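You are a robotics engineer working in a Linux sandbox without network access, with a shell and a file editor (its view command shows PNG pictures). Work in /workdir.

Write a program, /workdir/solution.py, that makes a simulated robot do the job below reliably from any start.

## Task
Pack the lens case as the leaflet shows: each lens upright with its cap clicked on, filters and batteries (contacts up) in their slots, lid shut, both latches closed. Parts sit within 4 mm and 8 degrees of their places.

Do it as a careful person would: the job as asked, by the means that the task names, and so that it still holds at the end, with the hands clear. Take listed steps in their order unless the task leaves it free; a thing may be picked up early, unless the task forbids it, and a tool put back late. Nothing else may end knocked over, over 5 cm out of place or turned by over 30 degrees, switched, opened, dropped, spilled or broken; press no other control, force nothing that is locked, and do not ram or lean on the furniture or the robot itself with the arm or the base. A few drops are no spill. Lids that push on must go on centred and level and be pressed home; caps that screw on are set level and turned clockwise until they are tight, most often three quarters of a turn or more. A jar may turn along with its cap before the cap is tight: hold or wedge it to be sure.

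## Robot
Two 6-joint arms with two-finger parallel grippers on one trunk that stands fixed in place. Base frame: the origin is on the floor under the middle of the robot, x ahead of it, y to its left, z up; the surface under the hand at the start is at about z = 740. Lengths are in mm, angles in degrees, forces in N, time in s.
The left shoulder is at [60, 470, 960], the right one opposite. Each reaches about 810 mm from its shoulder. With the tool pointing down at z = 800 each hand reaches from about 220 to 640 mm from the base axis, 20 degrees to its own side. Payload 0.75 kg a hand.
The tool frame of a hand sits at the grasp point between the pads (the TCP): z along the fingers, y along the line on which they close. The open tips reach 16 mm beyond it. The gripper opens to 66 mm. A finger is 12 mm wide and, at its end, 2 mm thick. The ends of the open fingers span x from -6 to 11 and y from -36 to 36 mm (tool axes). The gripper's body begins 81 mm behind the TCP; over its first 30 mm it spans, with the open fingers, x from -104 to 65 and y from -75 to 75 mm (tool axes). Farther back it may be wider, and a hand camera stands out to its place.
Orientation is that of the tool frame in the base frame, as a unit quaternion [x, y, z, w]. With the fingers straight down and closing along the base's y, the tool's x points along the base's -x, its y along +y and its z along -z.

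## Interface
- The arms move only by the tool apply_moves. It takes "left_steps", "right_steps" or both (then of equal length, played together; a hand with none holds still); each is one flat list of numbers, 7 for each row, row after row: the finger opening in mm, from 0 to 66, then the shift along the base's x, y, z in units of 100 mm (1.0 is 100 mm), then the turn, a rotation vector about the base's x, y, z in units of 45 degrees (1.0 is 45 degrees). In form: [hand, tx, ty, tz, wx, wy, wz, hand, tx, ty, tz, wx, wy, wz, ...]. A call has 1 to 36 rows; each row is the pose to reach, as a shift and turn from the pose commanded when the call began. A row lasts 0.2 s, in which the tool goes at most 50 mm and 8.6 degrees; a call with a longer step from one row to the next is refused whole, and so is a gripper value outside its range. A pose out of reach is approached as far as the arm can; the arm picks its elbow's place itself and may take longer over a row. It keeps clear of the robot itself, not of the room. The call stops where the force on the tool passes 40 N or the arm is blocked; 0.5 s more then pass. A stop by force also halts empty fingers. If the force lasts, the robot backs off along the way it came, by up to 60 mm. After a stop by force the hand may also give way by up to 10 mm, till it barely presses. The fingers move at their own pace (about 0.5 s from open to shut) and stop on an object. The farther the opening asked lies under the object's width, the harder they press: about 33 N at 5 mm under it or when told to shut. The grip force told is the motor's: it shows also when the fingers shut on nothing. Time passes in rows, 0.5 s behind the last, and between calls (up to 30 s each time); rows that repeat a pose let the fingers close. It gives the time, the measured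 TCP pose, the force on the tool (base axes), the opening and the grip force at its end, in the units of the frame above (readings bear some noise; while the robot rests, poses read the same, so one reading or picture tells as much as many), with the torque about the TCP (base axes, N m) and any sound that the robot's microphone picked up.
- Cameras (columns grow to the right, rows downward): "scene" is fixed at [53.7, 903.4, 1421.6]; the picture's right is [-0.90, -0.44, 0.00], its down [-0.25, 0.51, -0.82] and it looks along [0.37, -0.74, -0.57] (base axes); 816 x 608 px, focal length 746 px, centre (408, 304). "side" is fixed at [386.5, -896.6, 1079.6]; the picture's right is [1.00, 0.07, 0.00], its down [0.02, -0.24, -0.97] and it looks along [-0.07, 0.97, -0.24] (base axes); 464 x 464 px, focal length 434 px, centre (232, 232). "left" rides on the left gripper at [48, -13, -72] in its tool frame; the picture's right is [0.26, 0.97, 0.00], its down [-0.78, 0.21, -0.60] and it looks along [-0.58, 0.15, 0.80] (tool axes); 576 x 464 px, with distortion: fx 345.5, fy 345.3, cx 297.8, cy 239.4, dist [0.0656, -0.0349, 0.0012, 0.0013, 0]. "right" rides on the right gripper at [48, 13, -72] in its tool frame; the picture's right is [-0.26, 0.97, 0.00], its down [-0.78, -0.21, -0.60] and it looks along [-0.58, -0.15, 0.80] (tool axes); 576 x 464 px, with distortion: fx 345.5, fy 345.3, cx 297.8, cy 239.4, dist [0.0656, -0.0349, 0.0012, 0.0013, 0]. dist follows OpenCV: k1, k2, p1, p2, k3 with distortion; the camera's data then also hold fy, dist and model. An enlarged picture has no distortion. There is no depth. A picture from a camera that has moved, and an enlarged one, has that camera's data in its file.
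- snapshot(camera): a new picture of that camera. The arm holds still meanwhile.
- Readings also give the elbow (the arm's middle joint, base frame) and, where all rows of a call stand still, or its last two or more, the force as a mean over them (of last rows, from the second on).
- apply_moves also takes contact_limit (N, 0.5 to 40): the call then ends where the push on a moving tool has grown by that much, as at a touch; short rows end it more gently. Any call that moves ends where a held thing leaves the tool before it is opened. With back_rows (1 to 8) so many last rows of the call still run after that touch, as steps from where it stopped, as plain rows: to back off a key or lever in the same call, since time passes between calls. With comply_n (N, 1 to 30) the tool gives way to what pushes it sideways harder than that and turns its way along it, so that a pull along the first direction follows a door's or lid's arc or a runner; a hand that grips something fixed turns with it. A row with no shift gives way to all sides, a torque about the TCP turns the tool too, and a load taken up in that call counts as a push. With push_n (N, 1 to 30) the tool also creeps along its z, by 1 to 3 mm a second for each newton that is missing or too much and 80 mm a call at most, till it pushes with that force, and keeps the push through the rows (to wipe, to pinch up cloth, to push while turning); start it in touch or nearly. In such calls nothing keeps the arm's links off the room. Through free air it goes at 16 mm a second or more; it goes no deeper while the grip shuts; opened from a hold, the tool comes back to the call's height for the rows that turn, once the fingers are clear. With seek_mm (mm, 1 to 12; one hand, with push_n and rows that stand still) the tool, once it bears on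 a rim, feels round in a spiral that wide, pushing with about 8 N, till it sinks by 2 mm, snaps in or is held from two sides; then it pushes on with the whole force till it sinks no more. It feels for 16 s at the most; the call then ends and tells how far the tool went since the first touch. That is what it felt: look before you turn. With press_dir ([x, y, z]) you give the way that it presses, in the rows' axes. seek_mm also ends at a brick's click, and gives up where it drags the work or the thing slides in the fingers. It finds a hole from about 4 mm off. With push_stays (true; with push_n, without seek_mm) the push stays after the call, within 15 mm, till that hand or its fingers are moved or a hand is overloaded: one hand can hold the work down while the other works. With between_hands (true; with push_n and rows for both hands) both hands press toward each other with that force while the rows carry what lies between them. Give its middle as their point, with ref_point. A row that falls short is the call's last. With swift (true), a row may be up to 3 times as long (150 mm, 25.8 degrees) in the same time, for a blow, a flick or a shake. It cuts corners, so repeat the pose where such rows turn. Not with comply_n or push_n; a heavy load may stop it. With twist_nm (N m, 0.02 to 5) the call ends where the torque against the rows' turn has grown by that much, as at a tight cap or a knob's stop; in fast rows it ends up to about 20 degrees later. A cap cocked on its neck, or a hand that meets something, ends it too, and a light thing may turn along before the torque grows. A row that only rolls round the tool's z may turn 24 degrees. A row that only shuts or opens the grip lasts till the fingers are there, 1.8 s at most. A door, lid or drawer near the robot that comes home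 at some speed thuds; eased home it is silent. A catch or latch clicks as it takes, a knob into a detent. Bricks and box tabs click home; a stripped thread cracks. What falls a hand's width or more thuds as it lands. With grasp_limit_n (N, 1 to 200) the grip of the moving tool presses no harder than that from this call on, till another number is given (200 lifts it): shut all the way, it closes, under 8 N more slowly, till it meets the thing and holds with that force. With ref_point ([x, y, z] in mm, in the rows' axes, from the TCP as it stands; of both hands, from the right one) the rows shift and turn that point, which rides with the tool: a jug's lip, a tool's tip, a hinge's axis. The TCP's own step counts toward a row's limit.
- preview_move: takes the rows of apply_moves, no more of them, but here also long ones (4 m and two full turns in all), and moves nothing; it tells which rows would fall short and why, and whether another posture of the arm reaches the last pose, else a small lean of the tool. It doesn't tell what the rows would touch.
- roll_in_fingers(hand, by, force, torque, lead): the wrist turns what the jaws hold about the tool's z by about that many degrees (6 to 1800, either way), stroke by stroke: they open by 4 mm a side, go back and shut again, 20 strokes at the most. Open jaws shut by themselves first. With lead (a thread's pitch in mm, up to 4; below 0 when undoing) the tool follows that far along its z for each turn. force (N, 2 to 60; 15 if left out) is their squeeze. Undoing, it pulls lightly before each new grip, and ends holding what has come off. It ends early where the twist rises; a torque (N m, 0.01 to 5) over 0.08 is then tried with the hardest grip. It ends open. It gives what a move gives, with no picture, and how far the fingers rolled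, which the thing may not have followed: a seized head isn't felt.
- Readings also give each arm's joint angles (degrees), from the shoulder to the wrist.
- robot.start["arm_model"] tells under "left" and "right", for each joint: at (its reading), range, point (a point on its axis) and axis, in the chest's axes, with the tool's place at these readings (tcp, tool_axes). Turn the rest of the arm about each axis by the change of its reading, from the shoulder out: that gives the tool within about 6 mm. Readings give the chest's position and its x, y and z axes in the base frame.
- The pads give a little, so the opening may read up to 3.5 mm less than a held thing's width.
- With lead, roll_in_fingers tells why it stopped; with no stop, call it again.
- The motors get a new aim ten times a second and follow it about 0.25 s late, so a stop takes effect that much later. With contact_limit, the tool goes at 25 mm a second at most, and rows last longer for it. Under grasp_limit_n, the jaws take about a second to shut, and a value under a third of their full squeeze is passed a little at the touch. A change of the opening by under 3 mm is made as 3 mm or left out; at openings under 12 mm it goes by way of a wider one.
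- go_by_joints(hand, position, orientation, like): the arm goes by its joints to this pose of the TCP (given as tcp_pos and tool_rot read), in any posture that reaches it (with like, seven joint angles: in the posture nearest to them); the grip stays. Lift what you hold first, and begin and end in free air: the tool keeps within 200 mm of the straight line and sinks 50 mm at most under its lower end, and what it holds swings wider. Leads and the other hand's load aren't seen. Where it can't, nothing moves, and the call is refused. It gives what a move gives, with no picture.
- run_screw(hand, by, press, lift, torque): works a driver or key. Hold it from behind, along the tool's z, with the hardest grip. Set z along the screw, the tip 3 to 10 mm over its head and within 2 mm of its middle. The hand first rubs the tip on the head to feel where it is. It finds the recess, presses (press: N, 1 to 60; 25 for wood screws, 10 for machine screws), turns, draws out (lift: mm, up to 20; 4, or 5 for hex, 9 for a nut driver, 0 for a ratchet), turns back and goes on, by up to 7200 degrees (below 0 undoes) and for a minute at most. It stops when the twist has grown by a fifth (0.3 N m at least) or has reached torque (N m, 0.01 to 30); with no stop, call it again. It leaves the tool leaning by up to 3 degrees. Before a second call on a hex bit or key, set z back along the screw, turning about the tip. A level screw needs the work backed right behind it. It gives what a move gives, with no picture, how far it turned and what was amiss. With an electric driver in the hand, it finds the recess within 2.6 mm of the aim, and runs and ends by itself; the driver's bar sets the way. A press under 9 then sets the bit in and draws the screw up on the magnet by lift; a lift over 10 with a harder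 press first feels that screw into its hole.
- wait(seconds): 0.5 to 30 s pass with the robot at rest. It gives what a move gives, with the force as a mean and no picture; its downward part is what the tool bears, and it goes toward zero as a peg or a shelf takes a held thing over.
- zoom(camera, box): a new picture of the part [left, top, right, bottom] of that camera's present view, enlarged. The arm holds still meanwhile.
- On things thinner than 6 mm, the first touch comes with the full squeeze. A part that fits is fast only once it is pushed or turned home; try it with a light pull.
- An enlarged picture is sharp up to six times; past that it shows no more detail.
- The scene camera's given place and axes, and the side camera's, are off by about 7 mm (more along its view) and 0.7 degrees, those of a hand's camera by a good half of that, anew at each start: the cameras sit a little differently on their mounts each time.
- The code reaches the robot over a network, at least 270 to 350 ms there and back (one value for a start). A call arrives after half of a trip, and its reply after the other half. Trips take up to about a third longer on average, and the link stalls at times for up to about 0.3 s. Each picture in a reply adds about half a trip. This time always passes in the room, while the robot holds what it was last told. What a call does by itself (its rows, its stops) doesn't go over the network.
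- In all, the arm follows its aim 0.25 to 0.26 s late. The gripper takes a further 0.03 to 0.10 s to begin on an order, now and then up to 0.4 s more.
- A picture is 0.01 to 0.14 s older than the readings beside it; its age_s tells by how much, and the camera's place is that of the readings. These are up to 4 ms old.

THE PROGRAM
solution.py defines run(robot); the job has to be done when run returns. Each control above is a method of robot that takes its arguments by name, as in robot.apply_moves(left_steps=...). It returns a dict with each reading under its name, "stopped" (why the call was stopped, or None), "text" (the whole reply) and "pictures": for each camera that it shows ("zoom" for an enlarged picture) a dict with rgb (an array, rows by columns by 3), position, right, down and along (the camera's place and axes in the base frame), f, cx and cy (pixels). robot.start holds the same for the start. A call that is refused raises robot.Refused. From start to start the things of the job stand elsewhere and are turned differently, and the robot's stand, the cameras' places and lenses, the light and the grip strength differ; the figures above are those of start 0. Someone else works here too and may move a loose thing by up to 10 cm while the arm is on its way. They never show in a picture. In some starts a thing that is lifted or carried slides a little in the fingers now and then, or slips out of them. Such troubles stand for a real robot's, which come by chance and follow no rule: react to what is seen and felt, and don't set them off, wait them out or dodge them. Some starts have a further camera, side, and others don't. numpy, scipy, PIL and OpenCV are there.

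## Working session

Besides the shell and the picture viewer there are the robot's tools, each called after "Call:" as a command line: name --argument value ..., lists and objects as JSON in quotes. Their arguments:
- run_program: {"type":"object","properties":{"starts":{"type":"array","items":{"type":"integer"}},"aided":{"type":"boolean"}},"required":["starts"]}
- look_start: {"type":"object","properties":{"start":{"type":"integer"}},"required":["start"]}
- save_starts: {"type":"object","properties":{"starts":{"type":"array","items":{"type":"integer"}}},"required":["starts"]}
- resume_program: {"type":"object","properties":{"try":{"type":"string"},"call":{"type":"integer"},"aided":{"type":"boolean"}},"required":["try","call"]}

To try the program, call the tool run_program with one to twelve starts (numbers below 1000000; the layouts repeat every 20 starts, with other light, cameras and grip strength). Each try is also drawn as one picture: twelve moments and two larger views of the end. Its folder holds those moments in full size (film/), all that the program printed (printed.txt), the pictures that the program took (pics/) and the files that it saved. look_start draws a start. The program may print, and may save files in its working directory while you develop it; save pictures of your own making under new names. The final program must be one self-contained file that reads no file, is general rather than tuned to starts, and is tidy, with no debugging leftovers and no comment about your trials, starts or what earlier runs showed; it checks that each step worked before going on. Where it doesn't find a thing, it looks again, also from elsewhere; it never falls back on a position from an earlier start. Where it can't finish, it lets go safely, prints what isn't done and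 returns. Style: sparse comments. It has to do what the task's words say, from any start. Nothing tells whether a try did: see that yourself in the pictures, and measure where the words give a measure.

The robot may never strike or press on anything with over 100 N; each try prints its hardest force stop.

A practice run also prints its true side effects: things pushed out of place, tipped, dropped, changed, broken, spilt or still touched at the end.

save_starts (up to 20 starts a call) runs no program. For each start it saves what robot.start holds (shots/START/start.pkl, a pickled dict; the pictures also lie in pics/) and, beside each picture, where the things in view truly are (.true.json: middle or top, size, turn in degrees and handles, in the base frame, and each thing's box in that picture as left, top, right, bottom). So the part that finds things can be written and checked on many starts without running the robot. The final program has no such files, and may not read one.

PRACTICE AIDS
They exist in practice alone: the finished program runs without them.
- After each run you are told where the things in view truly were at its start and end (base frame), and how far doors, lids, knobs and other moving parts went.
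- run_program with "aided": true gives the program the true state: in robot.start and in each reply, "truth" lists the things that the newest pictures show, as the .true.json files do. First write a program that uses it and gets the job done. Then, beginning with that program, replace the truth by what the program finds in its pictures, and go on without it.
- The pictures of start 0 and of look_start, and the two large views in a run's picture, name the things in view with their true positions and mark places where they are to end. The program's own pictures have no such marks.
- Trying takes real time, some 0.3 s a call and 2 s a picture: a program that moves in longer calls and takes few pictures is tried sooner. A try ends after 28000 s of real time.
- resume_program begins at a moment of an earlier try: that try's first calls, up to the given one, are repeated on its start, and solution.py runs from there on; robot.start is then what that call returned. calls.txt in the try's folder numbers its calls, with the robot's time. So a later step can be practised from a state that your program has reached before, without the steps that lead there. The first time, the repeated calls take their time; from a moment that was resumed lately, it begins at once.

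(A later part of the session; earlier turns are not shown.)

```bash
cd /workdir; cat src/job.py
```

```text
import numpy as np
from contextlib import suppress
from itertools import product
from bench import *

GAP = 5.0
SQUEEZE = {"lens": 200, "cap": 22, "filter": 22, "battery": 28}


def offset(kind, T, goal):
    """How far a part is off a pose: sideways, upwards and in degrees."""
    d = T[:3, 3] - goal[:3, 3]
    if kind.round:
        turn = np.degrees(np.arccos(np.clip(T[:3, 2] @ goal[:3, 2], -1, 1)))
    else:
        turn = min(angle_between(T, other) for other in goal @ symmetries(kind))
    return np.hypot(*d[:2]), d[2], turn


class Packer(Bench):
    """Takes the parts to their seats."""

    def pack(self, part):
        trouble, part.failed, self.barred = "it does not sit right", [], []
        self.errors = [error for error in self.errors if error[0] is not part.kind]
        is_cap, squarings = part.kind.family == "cap", 0
        for _ in range(12):
            if len(part.failed) > 5 or is_cap and not self.seats(part):
                break
            try:
                if self.carried is None:
                    self.locate(part)
                    if self.is_home(part) and (not is_cap or self.click_on(part)):
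                        part.packed = True
                        return
                    if is_cap and squarings < 2 and self.is_askew(part):
                        squarings += 1
                        self.square(part)
                        continue
                    squarings = 0
                    self.pick(part)
                self.put(part)
            except Setback as setback:
                trouble = setback
                self.recover()
        self.let_go()
        raise Setback(trouble)

    def locate(self, part):
        """Finds the part, and any other that has gone from its place and may be in the way."""
        for other in self.parts:
            if other is not part and other.T is None and other.last is not None and not other.sought:
                other.sought = True
                with suppress(Setback):
                    self.search(other)
        if part.T is None:
            self.search(part)

    def is_home(self, part):
        limits = (2.6, 2.5, 6.5) if part.kind.family == "cap" else (3.2, 3.0, 6.5)
        offsets = [offset(part.kind, part.T, seat.T) for seat in self.seats(part)]
        return any(np.all(np.less(off, limits)) and off[1] > -5 for off in offsets)

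    def is_askew(self, cap):
        """Whether a cap lies on its lens so that the open fingers get round both."""
        limits = (min(12, OPEN - 2 * cap.kind.half[0] - 1), 5, 20)
        return any(np.all(np.abs(offset(cap.kind, cap.T, seat.T)) < limits) for seat in self.seats(cap))

    def stops(self, part, near, tilts=()):
        """Free places to set a part down on the way, upright or lying, or at the tilts from which it drops upright."""
        kind, room = part.kind, Room(self.solids(part))
        size = np.sort(kind.half)[-1]
        grid = grid_over(MAT + [[35], [-35]], self.case, 15.0)
        grid = grid[np.argsort(np.linalg.norm(grid - near, axis=1))]
        spots = []
        for p in grid[grid[:, 2] == 0]:
            if len(spots) < 8 and all(np.linalg.norm(p - other) > 65 for other in spots) \
                    and room.gap(p + np.outer([10, 50, 150], UP), 70) > size + 22:
                spots.append(p)
        turns = {"lens": rests(kind)[0].tolist() + rests(kind)[-1][::2].tolist(), "cap": [np.eye(3)],
                 "filter": rests(kind)[1][::2], "battery": [R for k in (0, -2, -1) for R in rests(kind)[k][::2]]}
        places = [Place(pose(R, p + np.abs(R[2]) @ kind.half * UP)) for p in spots for R in map(np.array, turns[kind.family])]
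        for rest, tilt, heading in product(places[:4], tilts, range(0, 360, 45)):
            R = rz(heading) @ ry(tilt) @ rz(-heading)
            places.append(Place(pose(R, lowered(kind, R, rest.T[:3, 3], self.case)), rest=rest))
        if kind.family == "cap":
            places.append(Place(self.case @ pose(None, (SLOT_ROW, -5, FOAM + kind.half[2]))))
        return places + [slot for slot in self.slots(part) if np.linalg.norm(slot.T[:3, 3] - near) > 5]

    def plan(self, part, options):
        """The cost of the way on from each place and grip, by the plainest stops that any of the options allows."""
        room, seats = self.room(part), self.seats(part)
        if not seats:
            raise Setback("its seat is not ready")
        for tilts in [None, ()] + [(20, 40)] * (part.kind.family == "cap"):
            stops = [] if tilts is None else self.stops(part, part.T[:3, 3], tilts)
            from_place, from_grip = prospects(self.hands, part.kind, seats, stops, room, part.grips)
            if any(key in from_grip for key in options):
                break
        return from_place, from_grip

    def choose_grip(self, part):
        """The best hand and grip to begin with, and the tool's pose; those that have failed come last."""
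        for spare in (1, 0):
            options = holds(self.hands, part.kind, part.T, self.room(part), part.grips, spare)
            if options:
                self.onward, from_grip = self.plan(part, options)
                costs = {key: options[key][0] + from_grip[key] + 2 * (key[0] not in self.busy) + 4 * part.failed.count(key)
                         for key in options if key in from_grip}
                if costs:
                    key = min(costs, key=costs.get)
                    return *key, options[key][1]
        part.lose()
        part.failed += [None] * 2
        raise Setback("no hand can bring it to its seat")

    def pick(self, part):
        hand, grip, tool = self.choose_grip(part)
        planned, tries = part.T, len(part.failed)
        part.failed.append((hand, grip))
        tips = carry(tool, finger_points(grip.opening))[:, 2].min()
        hover = carry(planned, part.kind.hull)[:, 2].max() + GAP - tips
        high = max(hover, 82 - tips)
        self.use(hand)
        hand.fingers(grip.opening)
        self.travel(hand, shifted(tool, (high if posture(hand, shifted(tool, (high + 22) * UP)) is not None else hover) * UP),
                    fine=True)
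        for tolerance in (1.2, 1.2, 1.5, 1.8, np.inf):
            self.look(hand)
            if part.T is None or part.match < 0.6 - 0.08 * (tries + (part.kind.family == "lens")):
                self.miss(part, planned, "it is not where it was taken to be")
            if np.any(np.abs(offset(part.kind, part.T, planned)) > 8):
                raise Setback("it lies otherwise than planned for")
            if any(other.T is None and other.last is not None and not other.sought for other in self.parts):
                raise Setback("something near it has moved")
            grasp = shifted(part.T @ inv(planned) @ tool, 1.5 * (part.kind.family == "cap" and self.is_askew(part)) * UP)
            miss = hand.T[:3, 3] - grasp[:3, 3] - hover * UP
            if np.hypot(*miss[:2]) < tolerance and abs(miss[2]) < 2.5 * tolerance:
                break
            hand.hop(shifted(grasp, hover * UP))
        hand.move(grasp, speed=8, fine=True)
        if np.linalg.norm(hand.T[:3, 3] - grasp[:3, 3]) > 4.5:
            raise Setback("the fingers did not get round it")
        hand.fingers(0, SQUEEZE[part.kind.family])
        if not -5 < hand.width - grip.width < 2.5:
            self.miss(part, planned, "the fingers did not close on it")
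        self.take(hand, part, grip.width)
        hand.move(shifted(hand.T, 50 * UP), speed=12)
        part.failed.pop()
        self.look(hand)

    def miss(self, part, T, why):
        self.errors.append((part.kind, T[:3, 3]))
        part.lose()
        raise Setback(why)

    def destination(self, hand, part):
        """The best place for the part as it really lies in the fingers, and the part's pose there."""
        grip, room = Grip(inv(self.held), self.width), self.room()
        for places in (lambda: self.onward, lambda: self.plan(part, [])[0], lambda: self.drops(part)):
            self.onward, ways = places(), []
            for place in sorted(self.onward, key=self.onward.get):
                if ways and self.onward[place] > min(way[0] for way in ways) - 4:
                    break
                for cost, tool in holds([hand], part.kind, place.T, room, [grip], 0).values():
                    ways.append((cost + self.onward[place], place, tool @ self.held))
            if ways:
                return min(ways, key=lambda way: way[0])[1:]
        part.failed += [None] * 3
        raise Setback("there is nowhere to put it")

    def drops(self, part):
        """Places to be rid of a part, at need from a little above the mat, with their costs."""
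        places = self.stops(part, part.T[:3, 3], (20, 40) * (part.kind.family == "cap"))
        return {Place(shifted(place.T, height * UP), place.depth, place.rest): height + angle_between(place.T, place.rest.T) / 10
                for place in places for height in (0, 6, 12)[:1 if place.depth else 3]}

    def put(self, part):
        hand, kind = self.busy[0], part.kind
        if kind.family == "cap" and part.tried:
            part.tried = False
            self.measure_lens(self.partner(part))
        place, final = self.destination(hand, part)
        turn, lift = inv(place.T) @ final, (place.depth + GAP) * UP
        self.travel(hand, shifted(final @ inv(self.held), lift + (25 if kind.family == "cap" else 10) * UP), fine=True)
        exact = self.hollows(part, place)
        part.tried = bool(exact)
        for tolerance in np.array([0.6, 0.6, 0.65, 0.7, 0.8, 0.9, 1.1, 1.3, 1.5]) * (
                4 if not exact else 1 if kind.family == "cap" else 1.3):
            self.look(hand)
            if angle_between(part.T, final) > 15:
                raise Setback("it has turned in the fingers")
            if exact:
                exact = self.hollows(part, place)
                if not exact:
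                    self.onward = {}
                    raise Setback("its seat has moved")
                final = exact[0].T @ turn
            error = difference(part.T, shifted(final, lift))
            foot = error[:3] - np.cross(np.radians(error[3:]), kind.half[2] * UP)
            if np.hypot(*foot[:2]) < tolerance and max(abs(foot[2]), *np.abs(error[3:])) < 2 + tolerance:
                break
            hand.hop(shifted(final @ inv(self.held), lift))
        else:
            raise Setback("the hand does not come to rest over its place")
        self.link.heard, self.play = "", 2.0
        self.lower(hand, final @ inv(self.held), place.depth)
        self.release(hand)
        final = final if place.rest is place else place.rest.T
        part.T, part.snapped = final, "snap" in self.link.heard
        hand.move(shifted(hand.T, 42 * UP))
        self.confirm(part, final, self.look(hand))

    def hollows(self, part, place):
        """The seats and slots that are at a place, as they are known now."""
        return [p for p in self.seats(part) + self.slots(part) if np.linalg.norm(p.T[:3, 3] - place.T[:3, 3]) < 10]

    def measure_lens(self, lens):
        """Looks at a seated lens anew, past the cap in the fingers."""
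        view = self.view_of(carry(lens.T, lens.kind.half[2] * UP), 170) if lens.packed else None
        if view is not None and lens.packed:
            seen = max((Sighting(lens.kind, [view], shifted(lens.T, d), FLAT, self.solids(lens))
                        for d in circle((0, 0, 0), 2, 6).P), key=lambda s: s.score)
            if seen.edges > 0.55:
                lens.T = seen.T
            elif seen.sight > 0.5 and seen.edges < 0.35:
                lens.lose()
        if not lens.packed:
            raise Setback("its lens is not in its seat")

    def lower(self, hand, tool, depth):
        """Takes the part down until it stands; where it catches on a rim, the hand feels for the hole."""
        if depth:
            mouth = tool[2, 3] + depth
            hand.move(shifted(tool, (depth - 7) * UP), speed=3)
            if hand.T[2, 3] > mouth - 3.5:
                hand.seek(5)
                if hand.T[2, 3] > mouth - 3.5:
                    raise Setback("it does not go in")
                tool = shifted(hand.T, (tool[2, 3] - hand.T[2, 3]) * UP)
        hand.move(tool, speed=6 if depth else 3)
        hand.load = 0.0
        hand.press(tool, -2.5 * UP, 2)
        if depth and hand.T[2, 3] > tool[2, 3] + 3:
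            hand.seek(2)
            if hand.T[2, 3] > tool[2, 3] + 4.5:
                hand.load = self.carried.kind.mass
                raise Setback("it has jammed")

    def release(self, hand):
        hand.load, self.carried = 0.0, None
        hand.fingers(min(OPEN, self.width + 14))

    def confirm(self, part, T, view):
        """Measures where a part has come to rest."""
        solids = self.solids(part)
        seen = either_way(part.kind, [view], T, PLACED, solids, 12)
        part.T = seen.T if seen.edges > 0.5 else T
        if seen.edges <= 0.5:
            part.lose()
        elif np.all(np.abs(offset(part.kind, seen.T, T)[1:]) < (2, 3)) and part.kind.family != "cap":
            part.T = Sighting(part.kind, [view], shifted(T, (seen.T - T)[:3, 3] * (1, 1, 0)), FLAT, solids).T

    def poise(self, options, opening, room, height, tolerance):
        """Brings a hand to rest above the best of the poses; gives both."""
        for hand in sorted(self.hands, key=lambda h: h not in self.busy):
            T = best_pose(hand, options, opening, room, height + 22)
            if T is not None:
                break
        else:
            raise Setback("no hand can get at it")
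        self.use(hand)
        hand.fingers(opening)
        self.travel(hand, shifted(T, height * UP), fine=True)
        for _ in range(4):
            self.look(hand)
            if np.linalg.norm(hand.T[:2, 3] - T[:2, 3]) < tolerance:
                break
            hand.hop(shifted(T, height * UP))
        return hand, T

    def square(self, cap):
        """Centres a cap on its lens, which is just as wide, by shutting the fingers lightly on both."""
        lens = self.partner(cap)
        top = carry(lens.T, lens.kind.half[2] * UP)
        off = (cap.T[:3, 3] - top) * (1, 1, 0)
        opening = min(OPEN, 2 * cap.kind.half[0] + np.linalg.norm(off) + 10)
        tools = [tool_at(top + off / 2, tool_rot(heading, tilt, spin))
                 for heading in range(0, 360, 10) for tilt in (10, 20, 30) for spin in (0, 180)]
        options = [(T, 20 * (1 - abs(T[:3, 1] @ unit(off)))) for T in tools if abs(T[:3, 1] @ unit(off)) > 0.7]
        hand, T = self.poise(options, opening, self.room(cap, lens), 22, 1.2)
        hand.move(T, speed=6, fine=True)
        if hand.T[2, 3] > T[2, 3] + 4:
            raise Setback("the fingers did not get round it")
        hand.fingers(0, 14)
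        self.width = 2 * cap.kind.half[0]
        self.release(hand)
        hand.move(shifted(hand.T, 50 * UP))
        across = np.outer(T[:3, 1], T[:3, 1])
        cap.T = pose(None, top + off - across @ off + 4 * UP)
        self.confirm(cap, cap.T, self.look(hand))
        if cap.T is not None:
            lens.T = shifted(lens.T, np.clip(across @ (cap.T[:3, 3] - top), -2, 2))

    def click_on(self, cap):
        """Presses a seated cap with the shut fingertips, harder and harder until it is heard to snap."""
        if cap.snapped:
            return True
        options = [(fingertip(carry(cap.T, 5.5 * UP), tool_rot(heading, tilt, spin)), tilt / 12)
                   for heading in range(0, 360, 20) for tilt in (0, 10, 20, 30, 40) for spin in (0, 180)]
        hand, T = self.poise(options, 0, self.room(cap), GAP, 2.0)
        self.link.heard = ""
        hand.move(T, speed=3)
        cap.snapped = self.press_until(hand, T, -UP, "snap", (12, 17, 22, 26, 30, 34, 38))
        hand.move(T, shifted(T, 35 * UP))
        return cap.snapped

    def press_until(self, hand, T, direction, sound, forces):
        with suppress(Setback):
            for force in forces:
                if sound not in self.link.heard:
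                    hand.press(T, force * direction, 2)
        return sound in self.link.heard

    def recover(self):
        """After a setback the hands rise; a part that has left the fingers counts as lost."""
        for hand in self.busy[::-1]:
            hand.call("wait", seconds=0.5)
            if self.carried is not None and hand.width < self.width - 6:
                self.carried.T = hand.T @ self.held
                self.carried.lose()
                self.carried, hand.load = None, 0.0
            with suppress(Setback):
                if self.carried is None and hand.grip == 0 and hand.width > 3:
                    hand.fingers(min(OPEN, hand.width + 12))
                if hand.T[2, 3] < 130:
                    hand.move(shifted(hand.T, 35 * UP), speed=10)
                if self.carried is None:
                    hand.fingers(OPEN)
                self.look(hand)

    def let_go(self):
        """Sets down whatever is still in the fingers."""
        if self.carried is not None:
            hand, part = self.busy[0], self.carried
            try:
                self.onward, part.tried = self.drops(part), False
                self.put(part)
            except Setback:
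                T = hand.T @ self.held
                drop = T[2, 3] - lowered(part.kind, T[:3, :3], T[:3, 3], self.case)[2]
                hand.play([shifted(hand.aim, -s * drop * UP) for s in np.linspace(0.1, 1, 10)], contact_limit=12)
                hand.catch()
                self.release(hand)
                part.lose()
                self.recover()

    def inspect(self):
        """Looks the packed parts over once more; any that is not in its seat counts as unpacked."""
        views = [self.view_of(carry(self.case, (-15, y, FOAM)), 230) for y in (60, -60)]
        views = [view for view in views if view is not None]
        for part in self.parts:
            if part.packed and part.kind.family != "lens":
                seen = Sighting(part.kind, views, part.T, PLACED, self.solids(part))
                if seen.sight > 0.3 and (seen.edges < 0.4 or offset(part.kind, seen.T, part.T)[1] > 4):
                    part.lose()
```

```bash
cd /workdir; cat src/shut.py src/hand.py
```

```text
import numpy as np
from job import *


def fork(angle, inset, first_lean=0):
    """The open fingers astride the lid's right wall, in the case's frame; inset is how far they reach in."""
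    lean, drop = np.interp(angle, [40, 100], [25, first_lean]), np.interp(angle, [0, 30, 100], [-2.5, 3, 10])
    z = rx(-lean) @ Y
    y = unit(UP - z * z[2])
    tip = (-150, inset + OPEN * max(0, z[2]) - CASE[1], -drop)
    return lid_pose(angle) @ tool_at(tip, np.column_stack([np.cross(y, z), y, z]), TIP - OPEN / 2 * Y)


class Job(Packer):
    def shut_lid(self):
        """Guides the lid down between the open fingers, so that it cannot fall."""
        hand = self.hands[1]
        self.use(hand)
        hand.fingers(OPEN)
        for lean in (5, -2, -9, -16):
            arc = [self.case @ fork(angle, 13, lean) for angle in np.linspace(LID_OPEN, 8, 20)]
            if all(posture(hand, T) is not None for T in arc):
                break
        self.travel(hand, shifted(arc[0], (-38 - OPEN * max(0, -np.radians(lean))) * self.case[:3, 1]))
        hand.move(arc[0], speed=12)
        self.lid = 0.0
        hand.move(*arc[1:], speed=14)
        hand.move(*[self.case @ fork(0, inset) for inset in (13, -15)], speed=2)
        away = self.case @ fork(0, -50)
        hand.move(away, shifted(away, 50 * UP))

    def lid_is_shut(self):
        self.lid = 0.0
        view = self.view_of(carry(self.case, (RIM + LID) * UP), 220)
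        top = carry(self.case, [(x, y, RIM + LID) for x in range(-70, 71, 10) for y in range(-120, 121, 10)])
        top = top[view.sees(top)] if view is not None else []
        if len(top) and np.mean(log_colour(sample(view.img, view.project(top)))[:, 1] < -0.55) > 0.6:
            return True
        self.lid = LID_OPEN
        return False

    def steady_case(self, hand, keep_off):
        """Presses on the lid, so that the case stays put; gives the pose."""
        options = [(self.case @ fingertip((x, -y * hand.sign, RIM + LID + 2), tool_rot(-heading * hand.sign, tilt, spin)), -y / 20)
                   for x in (20, 50) for y in (40, 20, 0, -20, -40, -70) for heading in (45, 70, 90)
                   for tilt in (25, 35) for spin in (0, 180)]
        T = best_pose(hand, options, 0, self.room(extra=keep_off), 50)
        if T is None:
            raise Setback("no hand can steady the case")
        hand.fingers(0)
        self.travel(hand, shifted(T, 6 * UP), fine=True)
        hand.move(T, speed=5)
        hand.press(T, -25 * UP, 6)
        return T

    def close_latch(self, hand, other):
        """Lifts the latch between the fingers, then pushes it home with their tips while the other hand steadies the case."""
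        def at(angle, r, out=0.0):
            return carry(self.case @ latch_pose(hand.side, angle), (-out, 0, r))

        def pinch(angle, tilt):
            return tool_at(at(angle, 35), self.case[:3, :3] @ tool_rot(0, tilt, 180), PINCH - UP)

        def push(angle, back=0.0):
            return tool_at(at(angle, 44, 2) - (back, 0, 14), self.case[:3, :3] @ tool_rot(0, 20, 180), (-1, 0, 16))

        self.use(other)
        sweep = [shifted(T, h * UP) for T in (pinch(LATCH_OPEN, 20), pinch(30, 0), push(0)) for h in (0, 40, 80)]
        steady = self.steady_case(other, [solid for T in sweep for solid in gripper_solids(T, 50, 8)])
        self.use(hand, other)
        hand.fingers(50)
        self.travel(hand, shifted(pinch(LATCH_OPEN, 20), 18 * UP), hand.side, fine=True)
        self.look(hand)
        hand.hop(shifted(pinch(LATCH_OPEN, 20), 12 * UP))
        self.link.heard = ""
        hand.move(pinch(LATCH_OPEN, 20), speed=8, fine=True)
        hand.fingers(0, 20)
        hand.move(pinch(60, 10), pinch(45, 0), pinch(30, 0), speed=6)
        hand.fingers(45)
        hand.move(shifted(pinch(45, 10), (-10, 0, 28)), shifted(pinch(45, 20), (-35, 0, 20)))
        hand.fingers(0)
        hand.move(push(50, 14), speed=10, fine=True)
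        hand.move(*[push(angle) for angle in (40, 25, 10, 0)], speed=5)
        if self.press_until(hand, push(0), self.case[:3, 0], "click", (6, 11, 16, 21, 26, 31, 36)):
            self.latches[hand.side] = 0.0
        hand.move(push(0), push(0, 25), shifted(push(0, 25), 70 * UP), speed=10)
        other.move(steady, shifted(steady, 30 * UP))

    def repeat(self, step, done, what):
        trouble = "it did not take"
        for _ in range(3):
            try:
                step()
            except Setback as setback:
                trouble = setback
                self.recover()
            if done():
                return
        raise Setback(f"{what}: {trouble}")

    def do(self):
        """Does the job and gives what is left undone."""
        self.start()
        self.survey()
        troubles = {}
        while todo := [part for part in self.parts if not part.packed and part.rounds < 4]:
            part = min(todo, key=lambda part: part.rounds * (part in troubles))
            part.rounds += 1
            try:
                self.pack(part)
                troubles.pop(part, None)
            except Setback as setback:
                troubles[part] = setback
            if all(part.packed for part in self.parts):
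                self.inspect()
        if not all(part.packed for part in self.parts):
            return [f"{part.name} is not packed: {troubles.get(part, 'it has left its seat')}"
                    for part in self.parts if not part.packed]
        self.repeat(self.shut_lid, self.lid_is_shut, "the lid is not shut")
        for hand, other in (self.hands, self.hands[::-1]):
            self.repeat(lambda: self.close_latch(hand, other), lambda: self.latches[hand.side] == 0,
                        f"the {hand.side} latch is not closed")
        return []


def run(robot):
    job = Job(robot)
    try:
        undone = job.do()
    except Exception as trouble:
        undone = [str(trouble)]
    try:
        job.let_go()
        job.use()
    except Setback:
        job.recover()
    if job.lid:
        undone.append("the lid and the latches are open")
    print("Not done: " + "; ".join(undone) if undone else "The case is packed, shut and latched.")
import numpy as np
from calib import *


def blend(A, B, s):
    return pose(rot(s * rotvec(B[:3, :3] @ A[:3, :3].T)) @ A[:3, :3], A[:3, 3] + s * (B[:3, 3] - A[:3, 3]))


def apart(A, B):
    """Distance between two poses in mm, a degree counting as five."""
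    return max(float(np.linalg.norm(A[:3, 3] - B[:3, 3])), 5 * angle_between(A, B))


class Setback(Exception):
    """A step that cannot be made or did not come off."""


class Link:
    """The line to the robot; it hands the readings on and keeps what was heard."""

    def __init__(self, robot):
        self.robot, self.hands, self.heard = robot, [], ""

    def call(self, control, **arguments):
        try:
            reply = getattr(self.robot, control)(**arguments)
        except self.robot.Refused as refusal:
            raise Setback(str(refusal))
        self.heard += str(reply.get("heard", ""))
        if control != "snapshot":
            for hand in self.hands:
                hand.read(lambda name: np.array(reply[f"{hand.side}_{name}"]))
        return reply

    def halted(self, why):
        """A stop drops the commands of both arms."""
        for hand in self.hands:
            hand.aim = hand.chain.fk(hand.q)
        for hand in self.hands:
            hand.catch(hand.aim)
        raise Setback(why)


class Hand:
    """One arm. Its aims allow for the sag and drag of its soft joints; poses are true ones in the mat's frame."""
    SAG = np.array([0, 0.137, 0.175, 0.65, 0.42, 0])
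    DRAG = np.array([0.18, 0.6, 0.45, 0.22, 0.05, 0.22])
    GIVE = np.array([0.6, 0.23, 0.28, 1.6, 0.75, 1.6])
    HOOK = np.array([0.6, 0, 0, -1.0, 0, 1.2])
    LEARNING = np.array([0.4, 0.25, 0.2, 0.5, 0.2, 0.35])

    def __init__(self, link, side):
        self.link, self.call, self.side, self.sign = link, link.call, side, 1 if side == "left" else -1
        robot = link.robot
        link.hands.append(self)
        self.chain = Chain(robot.start["arm_model"][side], np.array(robot.start["chest position"]))
        self.grip, self.load, self.bias = OPEN, 0.0, np.zeros(6)
        self.call("wait", seconds=1.0)
        self.aim, self.synced = self.chain.fk(self.q), False
        view = self.snapshot()
        self.given = inv(self.chain.fk(self.q)) @ view.read
        self.mount_score, mount = fit_mount(view, self.width, self.given)
        self.calib = Calibration(self.chain, mount)

    def snapshot(self):
        return View(self.call("snapshot", camera=self.side)["pictures"][self.side])

    def check_mount(self):
        """Fits the camera's mount again, before another background."""
        score, mount = fit_mount(self.snapshot(), self.width, self.given)
        if score > self.mount_score:
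            self.mount_score, self.calib.mount = score, mount

    def read(self, get):
        q = get("joint angles")[Chain.ORDER]
        T, axes, points = self.chain.frames(q)
        J = np.vstack([np.radians(np.cross(axes, T[:3, 3] - points)).T, axes.T, 1.3 * np.eye(6)])
        miss = difference(pose(Rotation.from_quat(get("tool_rot")).as_matrix(), get("tcp_pos")), T)
        self.q = q + np.linalg.lstsq(J, np.r_[miss, np.zeros(6)], rcond=None)[0]
        self.width = float(get("grip_width"))

    @property
    def T(self):
        return self.calib.tool(self.q)

    def solids(self):
        elbow, wrist = carry(self.calib.base(), self.chain.frames(self.q)[2][2:4])
        return gripper_solids(self.T, self.width, 0) + [block(p - 40, p + 40) for p in np.linspace(wrist, elbow, 5)]

    def torques(self, q, point, force):
        _, axes, points = self.chain.frames(q)
        return np.sum(axes * np.cross((point - points) / 1000, force), 1)

    def sag(self, q):
        T, axes, points = self.chain.frames(q)
        shoulder, elbow, wrist = points[1:4]
        masses = np.array([(shoulder + elbow) / 2, (elbow + wrist) / 2, wrist + T[:3, :3] @ (-10, 0, 70), T[:3, 3]])
        torques = np.einsum("jc,mjc->mj", axes, np.cross((masses[:, None] - points) / 1000, -9.81 * UP))
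        own = 0.8 * torques[0] * (np.arange(6) < 2) + 0.85 * torques[1] * (np.arange(6) < 3) + 0.95 * torques[2]
        return self.SAG * own + self.GIVE * self.load * torques[3] - self.bias

    def joints(self, T, near=None):
        q = self.calib.joints(T, self.q if near is None else near)
        if q is None or self.chain.slack(q) < 2.5:
            raise Setback("out of reach")
        return q

    def line(self, poses, q=None):
        """Joint readings along straight lines through the poses."""
        path = [self.q if q is None else q]
        A = self.calib.tool(path[0])
        for B in poses:
            n = int(apart(A, B) / 10) + 1
            for k in range(1, n + 1):
                path.append(self.joints(blend(A, B, k / n), path[-1]))
            A = B

    def timed(self, path, speed=35, fine=False, push=None):
        """Joint aims, one for each row, that take the readings along a path; fine ones end very gently."""
        poses = [self.chain.fk(q) for q in path]
        s = np.cumsum([0] + [apart(a, b) + 1e-6 for a, b in zip(poses, poses[1:])])
        left, marks = 0.0, [s[-1]]
        while True:
            braked = max(min(0.16 + 1.1 * left ** 0.5, 5.5), 0.5 * left - 7) if fine else 3 + 0.7 * left
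            left += min(speed, braked, 5 + 0.45 * (s[-1] - left))
            if left >= s[-1] - 0.5:
                break
            marks.insert(0, s[-1] - left)
        at = np.array([0.0] + marks)
        qs = np.stack([np.interp(at, s, path[:, j]) for j in range(6)], 1)
        ways = np.tanh(np.diff(qs, axis=0) / np.maximum(np.diff(at), 1e-3)[:, None] / 0.012)
        self.goal = qs[-1]
        return [q - self.sag(q) + self.DRAG * way for q, way in zip(qs[1:], ways)]

    def play(self, poses, **options):
        rows = []
        for T in poses:
            d = difference(T, self.aim)
            rows += [self.grip, *(d[:3] / 100), *(d[3:] / 45)]
        reply = self.call("apply_moves", **{self.side + "_steps": [float(v) for v in rows]}, **options)
        self.aim = poses[-1]
        return reply

    def catch(self, measured=None):
        """After a stop the command is the measured pose, from which the arm would sag."""
        self.aim, self.synced = self.chain.fk(self.q) if measured is None else measured, False
        lift = difference(self.chain.fk(self.q - self.sag(self.q)), self.chain.fk(self.q))
        self.play([nudged(self.aim, s * lift) for s in (0.5, 1)])

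    def send(self, aims):
        poses, last = [], self.aim
        for T in map(self.chain.fk, aims):
            n = int(apart(last, T) / 42) + 1
            poses += [blend(last, T, k / n) for k in range(1, n + 1)]
            last = T
        cut = (len(poses) - 1) % 36 + 1
        while poses:
            reply = self.play(poses[:cut])
            poses, cut = poses[cut:], 36
            if reply["stopped"]:
                self.link.halted(reply["stopped"])
            if "short by" in reply["text"]:
                self.catch()
                raise Setback("a move fell short")

    def follow(self, path, speed=35, fine=False):
        self.send(self.timed(path, speed, fine))
        self.synced &= apart(self.chain.fk(self.q), self.chain.fk(self.goal)) < 25

    def move(self, *poses, speed=20, fine=False):
        self.follow(self.line(poses), speed, fine)

    def descent(self, T, height=22):
        """A path down to T on which the joints that would stand still come in early, always from one side."""
        path = self.line([T], self.joints(shifted(T, height * UP), self.calib.joints(T)))
        s = np.linspace(0, 1, 17)
        path = np.stack([np.interp(s, np.linspace(0, 1, len(path)), path[:, j]) for j in range(6)], 1)
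        return path + np.outer(np.maximum(0, 1 - s / 0.75) ** 1.5, self.HOOK)

    def adapt(self):
        """Learns from where a free descent has ended; a large miss tells of a touch instead."""
        miss = self.goal - self.q
        if np.abs(miss).max() < 2 and self.T[2, 3] < self.calib.tool(self.goal)[2, 3] + 10:
            self.bias = np.clip(self.bias + self.LEARNING * miss, -1.2, 1.2)

    def hop(self, T):
        """Small corrections stick in the joints, so each one is a hop and a new, smooth approach."""
        path = self.descent(T)
        up = self.timed(self.line([self.calib.tool(path[0])]), 14)
        self.send(up + up[-1:] + self.timed(path, 14, True))
        self.adapt()
        if self.T[2, 3] > T[2, 3] + 14:
            raise Setback("something is in the way")

    def press(self, T, force, rows=3):
        """Aims beyond T by as much as the joints give under that force."""
        q = self.joints(T)
        give = self.GIVE * self.torques(q, self.chain.fk(q)[:3, 3], np.asarray(force, float))
        self.send([q - self.sag(q) + self.DRAG * np.sign(give) + give * min(1, (k + 1) / rows) for k in range(rows + 2)])

    def seek(self, radius):
        self.play([self.aim] * 3, push_n=6, seek_mm=radius, press_dir=[0, 0, -1])
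        self.catch()

    def jump(self, q):
        T, like = self.chain.fk(q - self.sag(q)), np.zeros(7)
        like[Chain.ORDER] = q
        reply = self.call("go_by_joints", hand=self.side, position=T[:3, 3].tolist(), like=like.tolist(),
                          orientation=Rotation.from_matrix(T[:3, :3]).as_quat().tolist())
        self.aim, self.synced = T, True
        if reply["stopped"]:
            self.link.halted(reply["stopped"])

    def fingers(self, grip, force=200):
        self.grip = grip
        self.play([self.aim], grasp_limit_n=force)

    def picture(self):
        view = self.snapshot()
        view.T = self.calib.mount
        view.blind = view.cover(finger_hulls(self.width), 4)
        view.T = self.T @ self.calib.mount
        return view
```

```bash
cd /workdir; cat src/parts.py src/search.py
```

```text
import numpy as np
from calib import *

# Colours as (log red/green, log blue/green, log brightness) against the mat's: middle and spread.
COLOURS = {"black": [((0.2, -0.1, -0.95), (0.06, 0.07, 0.38)), ((0.04, -0.02, -1.5), (0.13, 0.12, 0.42)),
                     ((0.43, -0.27, -1.75), (0.15, 0.12, 0.28))],
           "green": [((-0.25, -0.4, -0.3), (0.13, 0.11, 0.4)), ((-0.5, -0.6, -0.65), (0.13, 0.12, 0.45))],
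           "blue": [((-0.06, 0.28, -0.3), (0.1, 0.09, 0.5)), ((-0.25, 0.38, -0.7), (0.13, 0.11, 0.45))],
           "yellow": [((0.43, -0.95, -0.15), (0.07, 0.35, 0.45)), ((0.24, -1.05, 0.05), (0.07, 0.3, 0.15))],
           "red": [((0.95, -0.16, -0.35), (0.22, 0.08, 0.5))],
           "amber": [((0.7, -0.85, -0.35), (0.1, 0.27, 0.5))],
           "grey": [((0.19, -0.13, -0.2), (0.05, 0.06, 0.42)), ((0.33, -0.3, -0.65), (0.05, 0.06, 0.25))],
           "gold": [((0.34, -0.5, -0.25), (0.06, 0.18, 0.4))],
           "mat": [((0, 0, -0.1), (0.045, 0.045, 0.35))], "foam": [((0.18, -0.08, -0.33), (0.05, 0.05, 0.12))]}
COLOUR_INDEX = {name: k for k, name in enumerate(COLOURS)}


def log_colour(rgb):
    c = np.log(rgb + 2.5)
    return np.stack([c[..., 0] - c[..., 1], c[..., 2] - c[..., 1], np.log(rgb.mean(-1) + 2.5)], -1)


def mat_colour(view, case, solids):
    """How the mat's colour comes out in a picture, judged by what it shows of the mat and the foam; or None."""
    mat = np.stack(np.meshgrid(np.arange(-98, 150, 19.7), np.arange(-368, 370, 19.9), [0.0]), -1).reshape(-1, 3)
    foam = carry(case, [(x, y, FOAM + 0.5) for x in (-81, -13, 81) for y in range(-130, 131, 10)])
    colours = np.vstack([log_colour(sample(view.img, view.project(P[view.sees(P, solids)]))) - offset
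                         for P, offset in ((mat, 0), (foam, np.array(COLOURS["foam"][0][0])))])
    if len(colours) < 16:
        return None
    return np.median(colours[colours[:, 2] >= np.percentile(colours[:, 2], 45)], 0)


def colour_maps(view, white, case):
    """For each colour and pixel, at half size and with a border: +1 where it has that colour, -1 where not, 0 unseen."""
    x = log_colour(cv2.resize(view.img, None, fx=0.5, fy=0.5, interpolation=cv2.INTER_AREA)) - np.float32(white)
    near = np.array([np.max([np.exp(-0.5 * np.sum(((x - np.float32(m)) / np.float32(s)) ** 2, -1)) for m, s in blobs], 0)
                     for blobs in COLOURS.values()])
    foam = near[-1] * view.cover([FOAM_SOLID.moved(case).points(100)])[::2, ::2]
    rivals = near[-2] + foam * np.isin(list(COLOURS), ("black", "grey"))[:, None, None] + 0.1
    maps = (2.2 * near / (near + rivals) - 1)[:-2] * (1 - view.blind[::2, ::2])
    return np.pad(np.float32(maps), ((0, 0), (1, 1), (1, 1)))


class Kind:
    """The shape and the looks of a part; its z points up when it is packed, its x is its thinnest way."""

    def __init__(self, family, colour, half, body, paint, contour):
        self.family, self.colour, self.half, self.contour = family, colour, np.array(half, float), contour
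        self.round = family in ("lens", "cap")
        self.solid = Solid(np.eye(4), half, self.round)
        self.mass = 8 * np.prod(half) * 0.7e-6
        self.hull = self.solid.points(6)
        P, normals, area = self.skin()
        colours = np.array([COLOUR_INDEX[paint(p, n) or body] for p, n in zip(P, normals)])
        self.body = COLOUR_INDEX[body]
        halo = Contour().drum(half[0], -half[2], half[2], 14, 25) if self.round else Contour().box(self.half, 17)
        self.probes = np.float32(np.vstack([P, halo.all.P + 4.5 * unit(halo.a + halo.b)]))
        self.probe_colours = np.r_[colours, np.full(len(halo.a), self.body)]
        self.facing = np.float32(normals * (area * np.where(colours == self.body, 1, 2.5))[:, None])
        self.halo = np.float32([halo.a, halo.b])

    def skin(self):
        """Points spread over the surface, with their normals and areas."""
        r, h, P, normals, area = self.half[0], self.half[2], [], [], []
        if self.round:
            rows = int(np.ceil(h / 5))
            for z in np.linspace(h - min(9, h / 2), 4 - h, rows) if rows > 2 else [1.5]:
                ring = circle((0, 0, z), r, 14)
                P, normals, area = P + [ring.P], normals + [ring.out], area + [np.full(14, 0.9 * r * h / rows)]
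            for end in (UP, -UP):
                for share, n, part in ((0.2, 3, 0.12), (0.48, 9, 0.26), (0.8, 14, 0.62)):
                    P, normals = P + [circle(end * h, share * r, n).P], normals + [np.tile(end, (n, 1))]
                    area.append(np.full(n, np.pi * r * r * part / n))
        else:
            counts = np.ceil(self.half / 5)
            ticks = [((np.arange(n) + 0.5) * 2 / n - 1) * size for n, size in zip(counts, self.half)]
            for k, normal in enumerate(np.vstack([np.eye(3), -np.eye(3)])):
                face = [[normal[j] * self.half[j]] if j == k % 3 else ticks[j] for j in range(3)]
                P.append(np.stack(np.meshgrid(*face), -1).reshape(-1, 3))
                normals.append(np.tile(normal, (len(P[-1]), 1)))
                area.append(np.full(len(P[-1]), np.prod(np.delete(2 * self.half / counts, k % 3))))
        return np.vstack(P), np.vstack(normals), np.concatenate(area)

    def evidence(self, view, R, p):
        """How well a picture's colours bear out poses with turns R and places p (-1 to 1), and the share in sight."""
        to_eye = np.float32(unit(np.einsum("hij,hi->hj", R, view.eye - p)))
        skin = np.maximum(to_eye @ self.facing.T, 0)
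        halo = np.float32((to_eye @ self.halo[0].T) * (to_eye @ self.halo[1].T) < 0)
        weights = np.hstack([0.65 * skin / skin.sum(1, keepdims=True), -0.35 * halo / (halo.sum(1, keepdims=True) + 0.1)])
        C = view.T[:3, :3]
        Q = np.float32(C.T @ R) @ self.probes.T + np.float32((p - view.eye) @ C)[:, :, None]
        depth = np.maximum(Q[:, 2], 1)
        u, v = (np.clip(Q[:, k] / depth * np.float32(view.f[k] / 2) + np.float32(view.c[k] / 2 + 1.25), 0,
                        view.maps.shape[2 - k] - 1).astype(np.int32) for k in (0, 1))
        found = view.maps[self.probe_colours, v, u]
        return np.sum(weights * found, 1), np.sum(np.abs(weights) * (found != 0), 1)


def lens_kind(colour, r, length):
    h = length / 2
    contour = Contour().drum(r - 0.3, 1.9 - h, h - 0.5, 48, 4)
    for z, side in ((h - 4.5, UP), (h - 16, -UP)):
        ring = circle((0, 0, z), r, 40)
        contour.mark(Outline(ring.P, ring.D, side, colour=TINT[colour]), ring.out)
    ring = circle((0, 0, 8.9 - h), r - 0.3, 30)
    contour.mark(Outline(ring.P, ring.D, UP, colour=GREY, ridge=True, weight=0.5), ring.out)
    contour.mark(circle((0, 0, h - 1.2), r - 3.0, 30, colour=-GREY, weight=0.5), UP)
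    contour.mark(circle((0, 0, h - 3.8), r - 7.1, 40), UP)
    return Kind("lens", colour, (r, r, h), "black", lambda p, n: colour if h - 14 < p[2] < h - 4 else None, contour)


def cap_kind(colour, r):
    contour = Contour().drum(r, -2.2, 4.1, 48, 9).mark(circle((0, 0, 5.5), 0.62 * r, 48, colour=TINT[colour]), UP)
    return Kind("cap", colour, (r, r, 5.5), "black",
                lambda p, n: colour if n[2] > 0.5 and np.hypot(*p[:2]) < 0.6 * r else None, contour)


def filter_kind(colour):
    half = np.array([3.5, 25, 25])
    return Kind("filter", colour, half, colour, lambda p, n: None, Contour().box(half, 2.5, 1.2, 1, crease=0.6))


def battery_kind():
    half = np.array([10.5, 19, 28])
    contour = Contour().box(half, 2.5, 3.0)
    for y in (-9, -3, 3, 9):
        contour.mark(rectangle((0, y, 28), 4.3 * X, 1.3 * Y, 2.5, 0.4, colour=TINT["yellow"]), UP)
    for face in (X, -X):
        contour.mark(rectangle(10.5 * face + 5.4 * UP, 15 * Y, 14 * UP, 3, colour=GREY), face)

    def paint(p, n):
        if n[2] > 0.5 and abs(p[0]) < 4 and abs(p[1]) < 10:
            return "gold"
        return "grey" if abs(n[0]) > 0.5 and abs(p[1]) < 15 and -9 < p[2] < 19 else None
    return Kind("battery", "", half, "black", paint, contour)


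LENS_SIZES = {"green": (22.0, 50.0), "blue": (24.5, 56.0), "yellow": (27.0, 62.0), "red": (29.5, 68.0)}
KINDS = [lens_kind(colour, *size) for colour, size in LENS_SIZES.items()] \
    + [cap_kind(colour, size[0]) for colour, size in LENS_SIZES.items()] \
    + [filter_kind(colour) for colour in FILTER_SLOTS] + [battery_kind()] * 2


def refit(kind, views, T, cov, solids, reach=8.0, start=None):
    """A part's pose near T from its edges in the views; also the share of them that is matched, and that in sight."""
    info, B = np.linalg.inv(cov), T if start is None else start
    for far, scales in ((reach, np.geomspace(reach, 3, 5)), (4, [3, 2, 1.5, 1.5])):
        links, sight = [], 0.0
        for view in views:
            whole = kind.contour.seen_from(carry(inv(B), view.eye))
            outline = whole[view.sees(carry(B, whole.P), solids)]
            links.append((Matches(view, outline, far, B), None, 0))
            sight += outline.weight.sum() / whole.weight.sum()
        (B,), _, scores = fit(links, [B], [T], info, scales)
    return B, sum(scores) / (sum(m.weight.sum() for m, _, _ in links) + 3), sight
import numpy as np
from itertools import product
from parts import *

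AREA = np.array([[-185.0, -410.0], [270.0, 640.0]])
FLAT = np.diag([3, 3, 0.3, 0.3, 0.3, 6.0]) ** 2
PLACED = np.diag([2, 2, 3, 3, 3, 3.0]) ** 2
STUCK = np.diag([3, 3, 3, 8, 8, 5.0]) ** 2
LOOSE = np.diag([3, 3, 1.5, 6, 6, 6.0]) ** 2


def ground(pts, case):
    """Height of the surface under each point."""
    z = np.full(pts.shape[:-1], TABLE)
    for solid in (MAT_SOLID, RACK_SOLID):
        z[np.all(np.abs(pts - solid.T[:3, 3])[..., :2] < solid.half[:2], -1)] = solid.T[2, 3] + solid.half[2]
    local = carry(inv(case), pts)[..., :2]
    over = np.all(np.abs(local) < CASE, -1)
    x, y = local[over].T
    hollow = [np.hypot(x - LENS_ROW, y - at) < r for at, r in LENS_HOLES.values()] \
        + [(abs(x - SLOT_ROW) < 26) & (abs(y - at) < 4.5) for at in FILTER_SLOTS.values()] \
        + [(abs(x - SLOT_ROW) < 20) & (abs(y - at) < 11.5) for at in BATTERY_SLOTS]
    z[over] = np.where(np.any(hollow, 0), FLOOR, FOAM)
    return z


def lowered(kind, R, p, case):
    """The places p, moved up or down till parts with turns R touch the ground."""
    pts = kind.hull @ np.swapaxes(R, -1, -2) + p[..., None, :]
    return p + np.max(ground(pts, case) - pts[..., 2], -1)[..., None] * UP


def rests(kind):
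    """The turns in which a part can lie on level ground."""
    ways = {"lens": [(0, 0, 1), (180, 0, 1), (90, 0, 20)], "cap": [(0, 0, 1), (180, 0, 1)],
            "filter": [(0, 0, 10), (90, 0, 5)], "battery": [(0, 0, 10), (180, 0, 10), (90, 0, 20), (90, 90, 20)]}
    return [np.array([rz(18 * k) @ ry(tilt) @ rz(roll) for k in range(n)]) for tilt, roll, n in ways[kind.family]]


def levelled(kind, T):
    """The nearest turn with a face, or a round part's side, straight down."""
    R = T[:3, :3]
    axes = [R[:, 2], unit(UP - R[2, 2] * R[:, 2])] if kind.round else R.T
    up = max((s * a for a in axes for s in (-1, 1)), key=lambda a: a[2])
    return rot(unit(np.cross(up, UP)) * np.arccos(min(1, up[2]))) @ R


def support(kind, views, R, p, solids):
    """How well the colours in all views bear out each pose."""
    total, weight = np.zeros(len(p)), np.full(len(p), 0.15)
    for view in views:
        for seen in np.array_split(np.flatnonzero(view.sees(p + 10 * UP, solids)), len(p) // 2000 + 1):
            found, share = kind.evidence(view, R[seen], p[seen])
            total[seen] += found
            weight[seen] += share
    return total / weight


def grid_over(area, case, step=5.0):
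    grid = np.stack(np.meshgrid(*[np.arange(a, b, step) for a, b in area.T], [0.0]), -1).reshape(-1, 3)
    in_case = np.all(np.abs(carry(inv(case), grid)[:, :2]) < CASE, 1)
    return grid + np.where(in_case, FOAM, ground(grid, case))[:, None] * UP


def guesses(kind, views, grid, solids, count):
    """The likeliest poses on a grid of points of the ground."""
    found = []
    for turns in rests(kind):
        p = grid + np.abs(turns[0][2]) @ kind.half * UP
        votes = sum(view.sees(p, solids) * sample(view.maps[np.unique(kind.probe_colours)].max(0), view.project(p) / 2 + 0.75)
                    for view in views)
        p = p[votes > 0.1]
        for solid in solids:
            p = p[solid.distance(p) > min(kind.half) - 3]
        if len(p):
            scores = np.array([support(kind, views, np.broadcast_to(R, (len(p), 3, 3)), p, solids) for R in turns])
            score, turn = scores.max(0) - 0.1 * (turns[0][2, 2] < -0.5), scores.argmax(0)
            for rank in range(count):
                k = np.argmax(score)
                found.append((score[k], rank, pose(turns[turn[k]], p[k])))
                score[np.linalg.norm(p - p[k], axis=1) < 22] = -1
    found.sort(key=lambda f: -f[0])
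    return [T for k, (score, rank, T) in enumerate(found) if score > 0.1 and (k < count or rank < 3)]


def polish(kind, views, T, case, solids):
    """A pose near T, level or not, that suits the colours better."""
    rng = np.random.default_rng(0)
    for spread in (1.0, 0.8, 0.6, 0.4, 0.25):
        R = Rotation.from_rotvec(rng.normal(size=(120, 3)) * 0.25 * spread).as_matrix() @ T[:3, :3]
        p = lowered(kind, R, T[:3, 3] + rng.normal(size=(120, 3)) * 4 * spread, case)
        best = np.argsort(-support(kind, views, R, p, solids))[:10]
        T = pose(Rotation.from_matrix(R[best]).mean().as_matrix(), p[best].mean(0))
    return T


class Sighting:
    """A pose fitted to a part's edges, and how sure the pictures make it."""
    SURE = 0.72

    def __init__(self, kind, views, T, cov, solids, reach=8.0):
        self.T, self.edges, self.sight = refit(kind, views, T, cov, solids, reach)
        self.kind, self.solid = kind, kind.solid.moved(self.T)
        self.colours = support(kind, views, self.T[None, :3, :3], self.T[None, :3, 3], solids)[0]
        self.score = (self.edges + 0.5 * self.colours) * min(1, 0.5 + self.sight)

    def clashes(self, solid):
        return solid.distance(carry(self.T, self.kind.hull)).min() < -5 or solid.distance(self.T[:3, 3]) < 0


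def contact_votes(views, T, solids):
    """For a battery at T, the plain views of its ends that speak for its contacts being at +z, less those against."""
    votes = 0
    for view, (sign, end) in product(views, ((1, T), (-1, T @ pose(rx(180))))):
        stripes, beside = (carry(end, list(product(xs, np.arange(-10.5, 11, 0.75), [28]))) for xs in ((-2.5, 0, 2.5), (-7, 7)))
        ray = view.eye - stripes.mean(0)
        if unit(ray) @ end[:3, 2] > 0.4 and np.linalg.norm(ray) < 350 and view.sees(stripes, solids).all():
            stripes, beside = (sample(view.img, view.project(P)) @ (0.5, 0.5, -1) for P in (stripes, beside))
            gold = np.percentile(stripes, 85) - np.median(beside)
            votes += sign * (int(gold > 14) - int(gold < 5))
    return votes


def either_way(kind, views, T, cov, solids, reach=8.0, unsure=False):
    """A sighting near T; a battery may prove to have its contacts at the other end."""
    seen = Sighting(kind, views, T, cov, solids, reach)
    if kind.family == "battery":
        votes = contact_votes(views, seen.T, solids)
        if votes < 0 or unsure and votes == 0:
            other = Sighting(kind, views, seen.T @ pose(rx(180)), cov, solids, reach)
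            if other.edges > 0.6 and contact_votes(views, other.T, solids) > 0 or unsure and other.score > seen.score + 0.03:
                return other
    return seen


def precarious(kind, T, case, solids):
    """How unlikely it is that a part stays leaning in this pose."""
    hull = carry(T, kind.hull)
    heights = ground(hull, case)
    gaps = hull[:, 2] - heights
    props = np.any([np.abs(s.distance(hull)) < 3 for s in solids], 0)
    footing = (hull[props | (gaps < 3.5)] - T[:3, 3]) @ circle((0, 0, 0), 1, 12).P.T
    falls = footing.max(0, initial=-99).min() < -5 or np.ptp(heights) == 0 and not props.any()
    return 0.07 + 0.3 * falls + 0.04 * np.clip(abs(gaps.min()) - 2.5, 0, 4 if props.any() else 20)


def resting(kind, views, T, case, solids):
    """The best sighting near T of a part that lies on the ground, level or leaning."""
    loose = either_way(kind, views, T, LOOSE, solids, unsure=True)
    loose.score -= precarious(kind, loose.T, case, solids)
    options = [loose]
    for near in (T, loose.T):
        R = levelled(kind, near)
        p = lowered(kind, R, near[:3, 3], case)
        if abs(p[2] - near[2, 3]) < 6:
            options.append(either_way(kind, views, pose(R, p), FLAT, solids, unsure=True))
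    for option in options:
        option.score -= 0.2 * (abs(option.T[2, 0]) < 0.5 if kind.family == "filter" else option.T[2, 2] < -0.5)
    return max(options, key=lambda s: s.score)


def shaken(seen, views, case, solids):
    """A doubtful fit may have caught on the wrong edges, so tilts all round it are tried."""
    for _ in range(2):
        if seen.edges < 0.75:
            tilted = [nudged(seen.T, np.r_[0, 0, 0, way]) for way in circle((0, 0, 0), 10, 7).P]
            seen = max([seen] + [resting(seen.kind, views, T, case, solids) for T in tilted], key=lambda s: s.score)
    return seen


def sightings(kind, views, grid, case, solids):
    rough, found = [], []
    for T in guesses(kind, views, grid, solids, 14):
        near = [view for view in views if view.sees(T[None, :3, 3] + 10 * UP, solids)[0]]
        rough.append((Sighting(kind, near, T, FLAT, solids).score, T, near))
    for _, T, near in sorted(rough, key=lambda r: -r[0])[:4]:
        seen = resting(kind, near, T, case, solids)
        if seen.edges < 0.75:
            seen = max(seen, resting(kind, near, polish(kind, near, T, case, solids), case, solids), key=lambda s: s.score)
        found.append(shaken(seen, near, case, solids) if seen.score > 0.55 else seen)
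    return found


def identify(kinds, views, grid, case, solids, hints, errors):
    """Sightings of as many of the kinds as can be found; the surest come first and rule out their places.

    Errors are pairs of a kind and a place where it was taken to be and was not.
    """
    def merit(s):
        return s.score - 0.12 * sum(kind is s.kind and np.linalg.norm(p - s.T[:3, 3]) < 35 for kind, p in errors)

    left, found, solids = list(kinds), [], list(solids)
    while left:
        pool = [s for kind in dict.fromkeys(left) for s in sightings(kind, views, grid, case, solids)] + hints
        pool = [s for s in pool if s.kind in left and not any(s.clashes(f.solid) for f in found)]
        bar = max(Sighting.SURE, max(map(merit, pool), default=0) - 0.35)
        before = len(found)
        for s in sorted(pool, key=merit, reverse=True):
            if merit(s) >= bar and s.kind in left and not any(s.clashes(f.solid) for f in found):
                found.append(s)
                solids.append(s.solid)
                left.remove(s.kind)
        if len(found) == before:
            break
    return found
```

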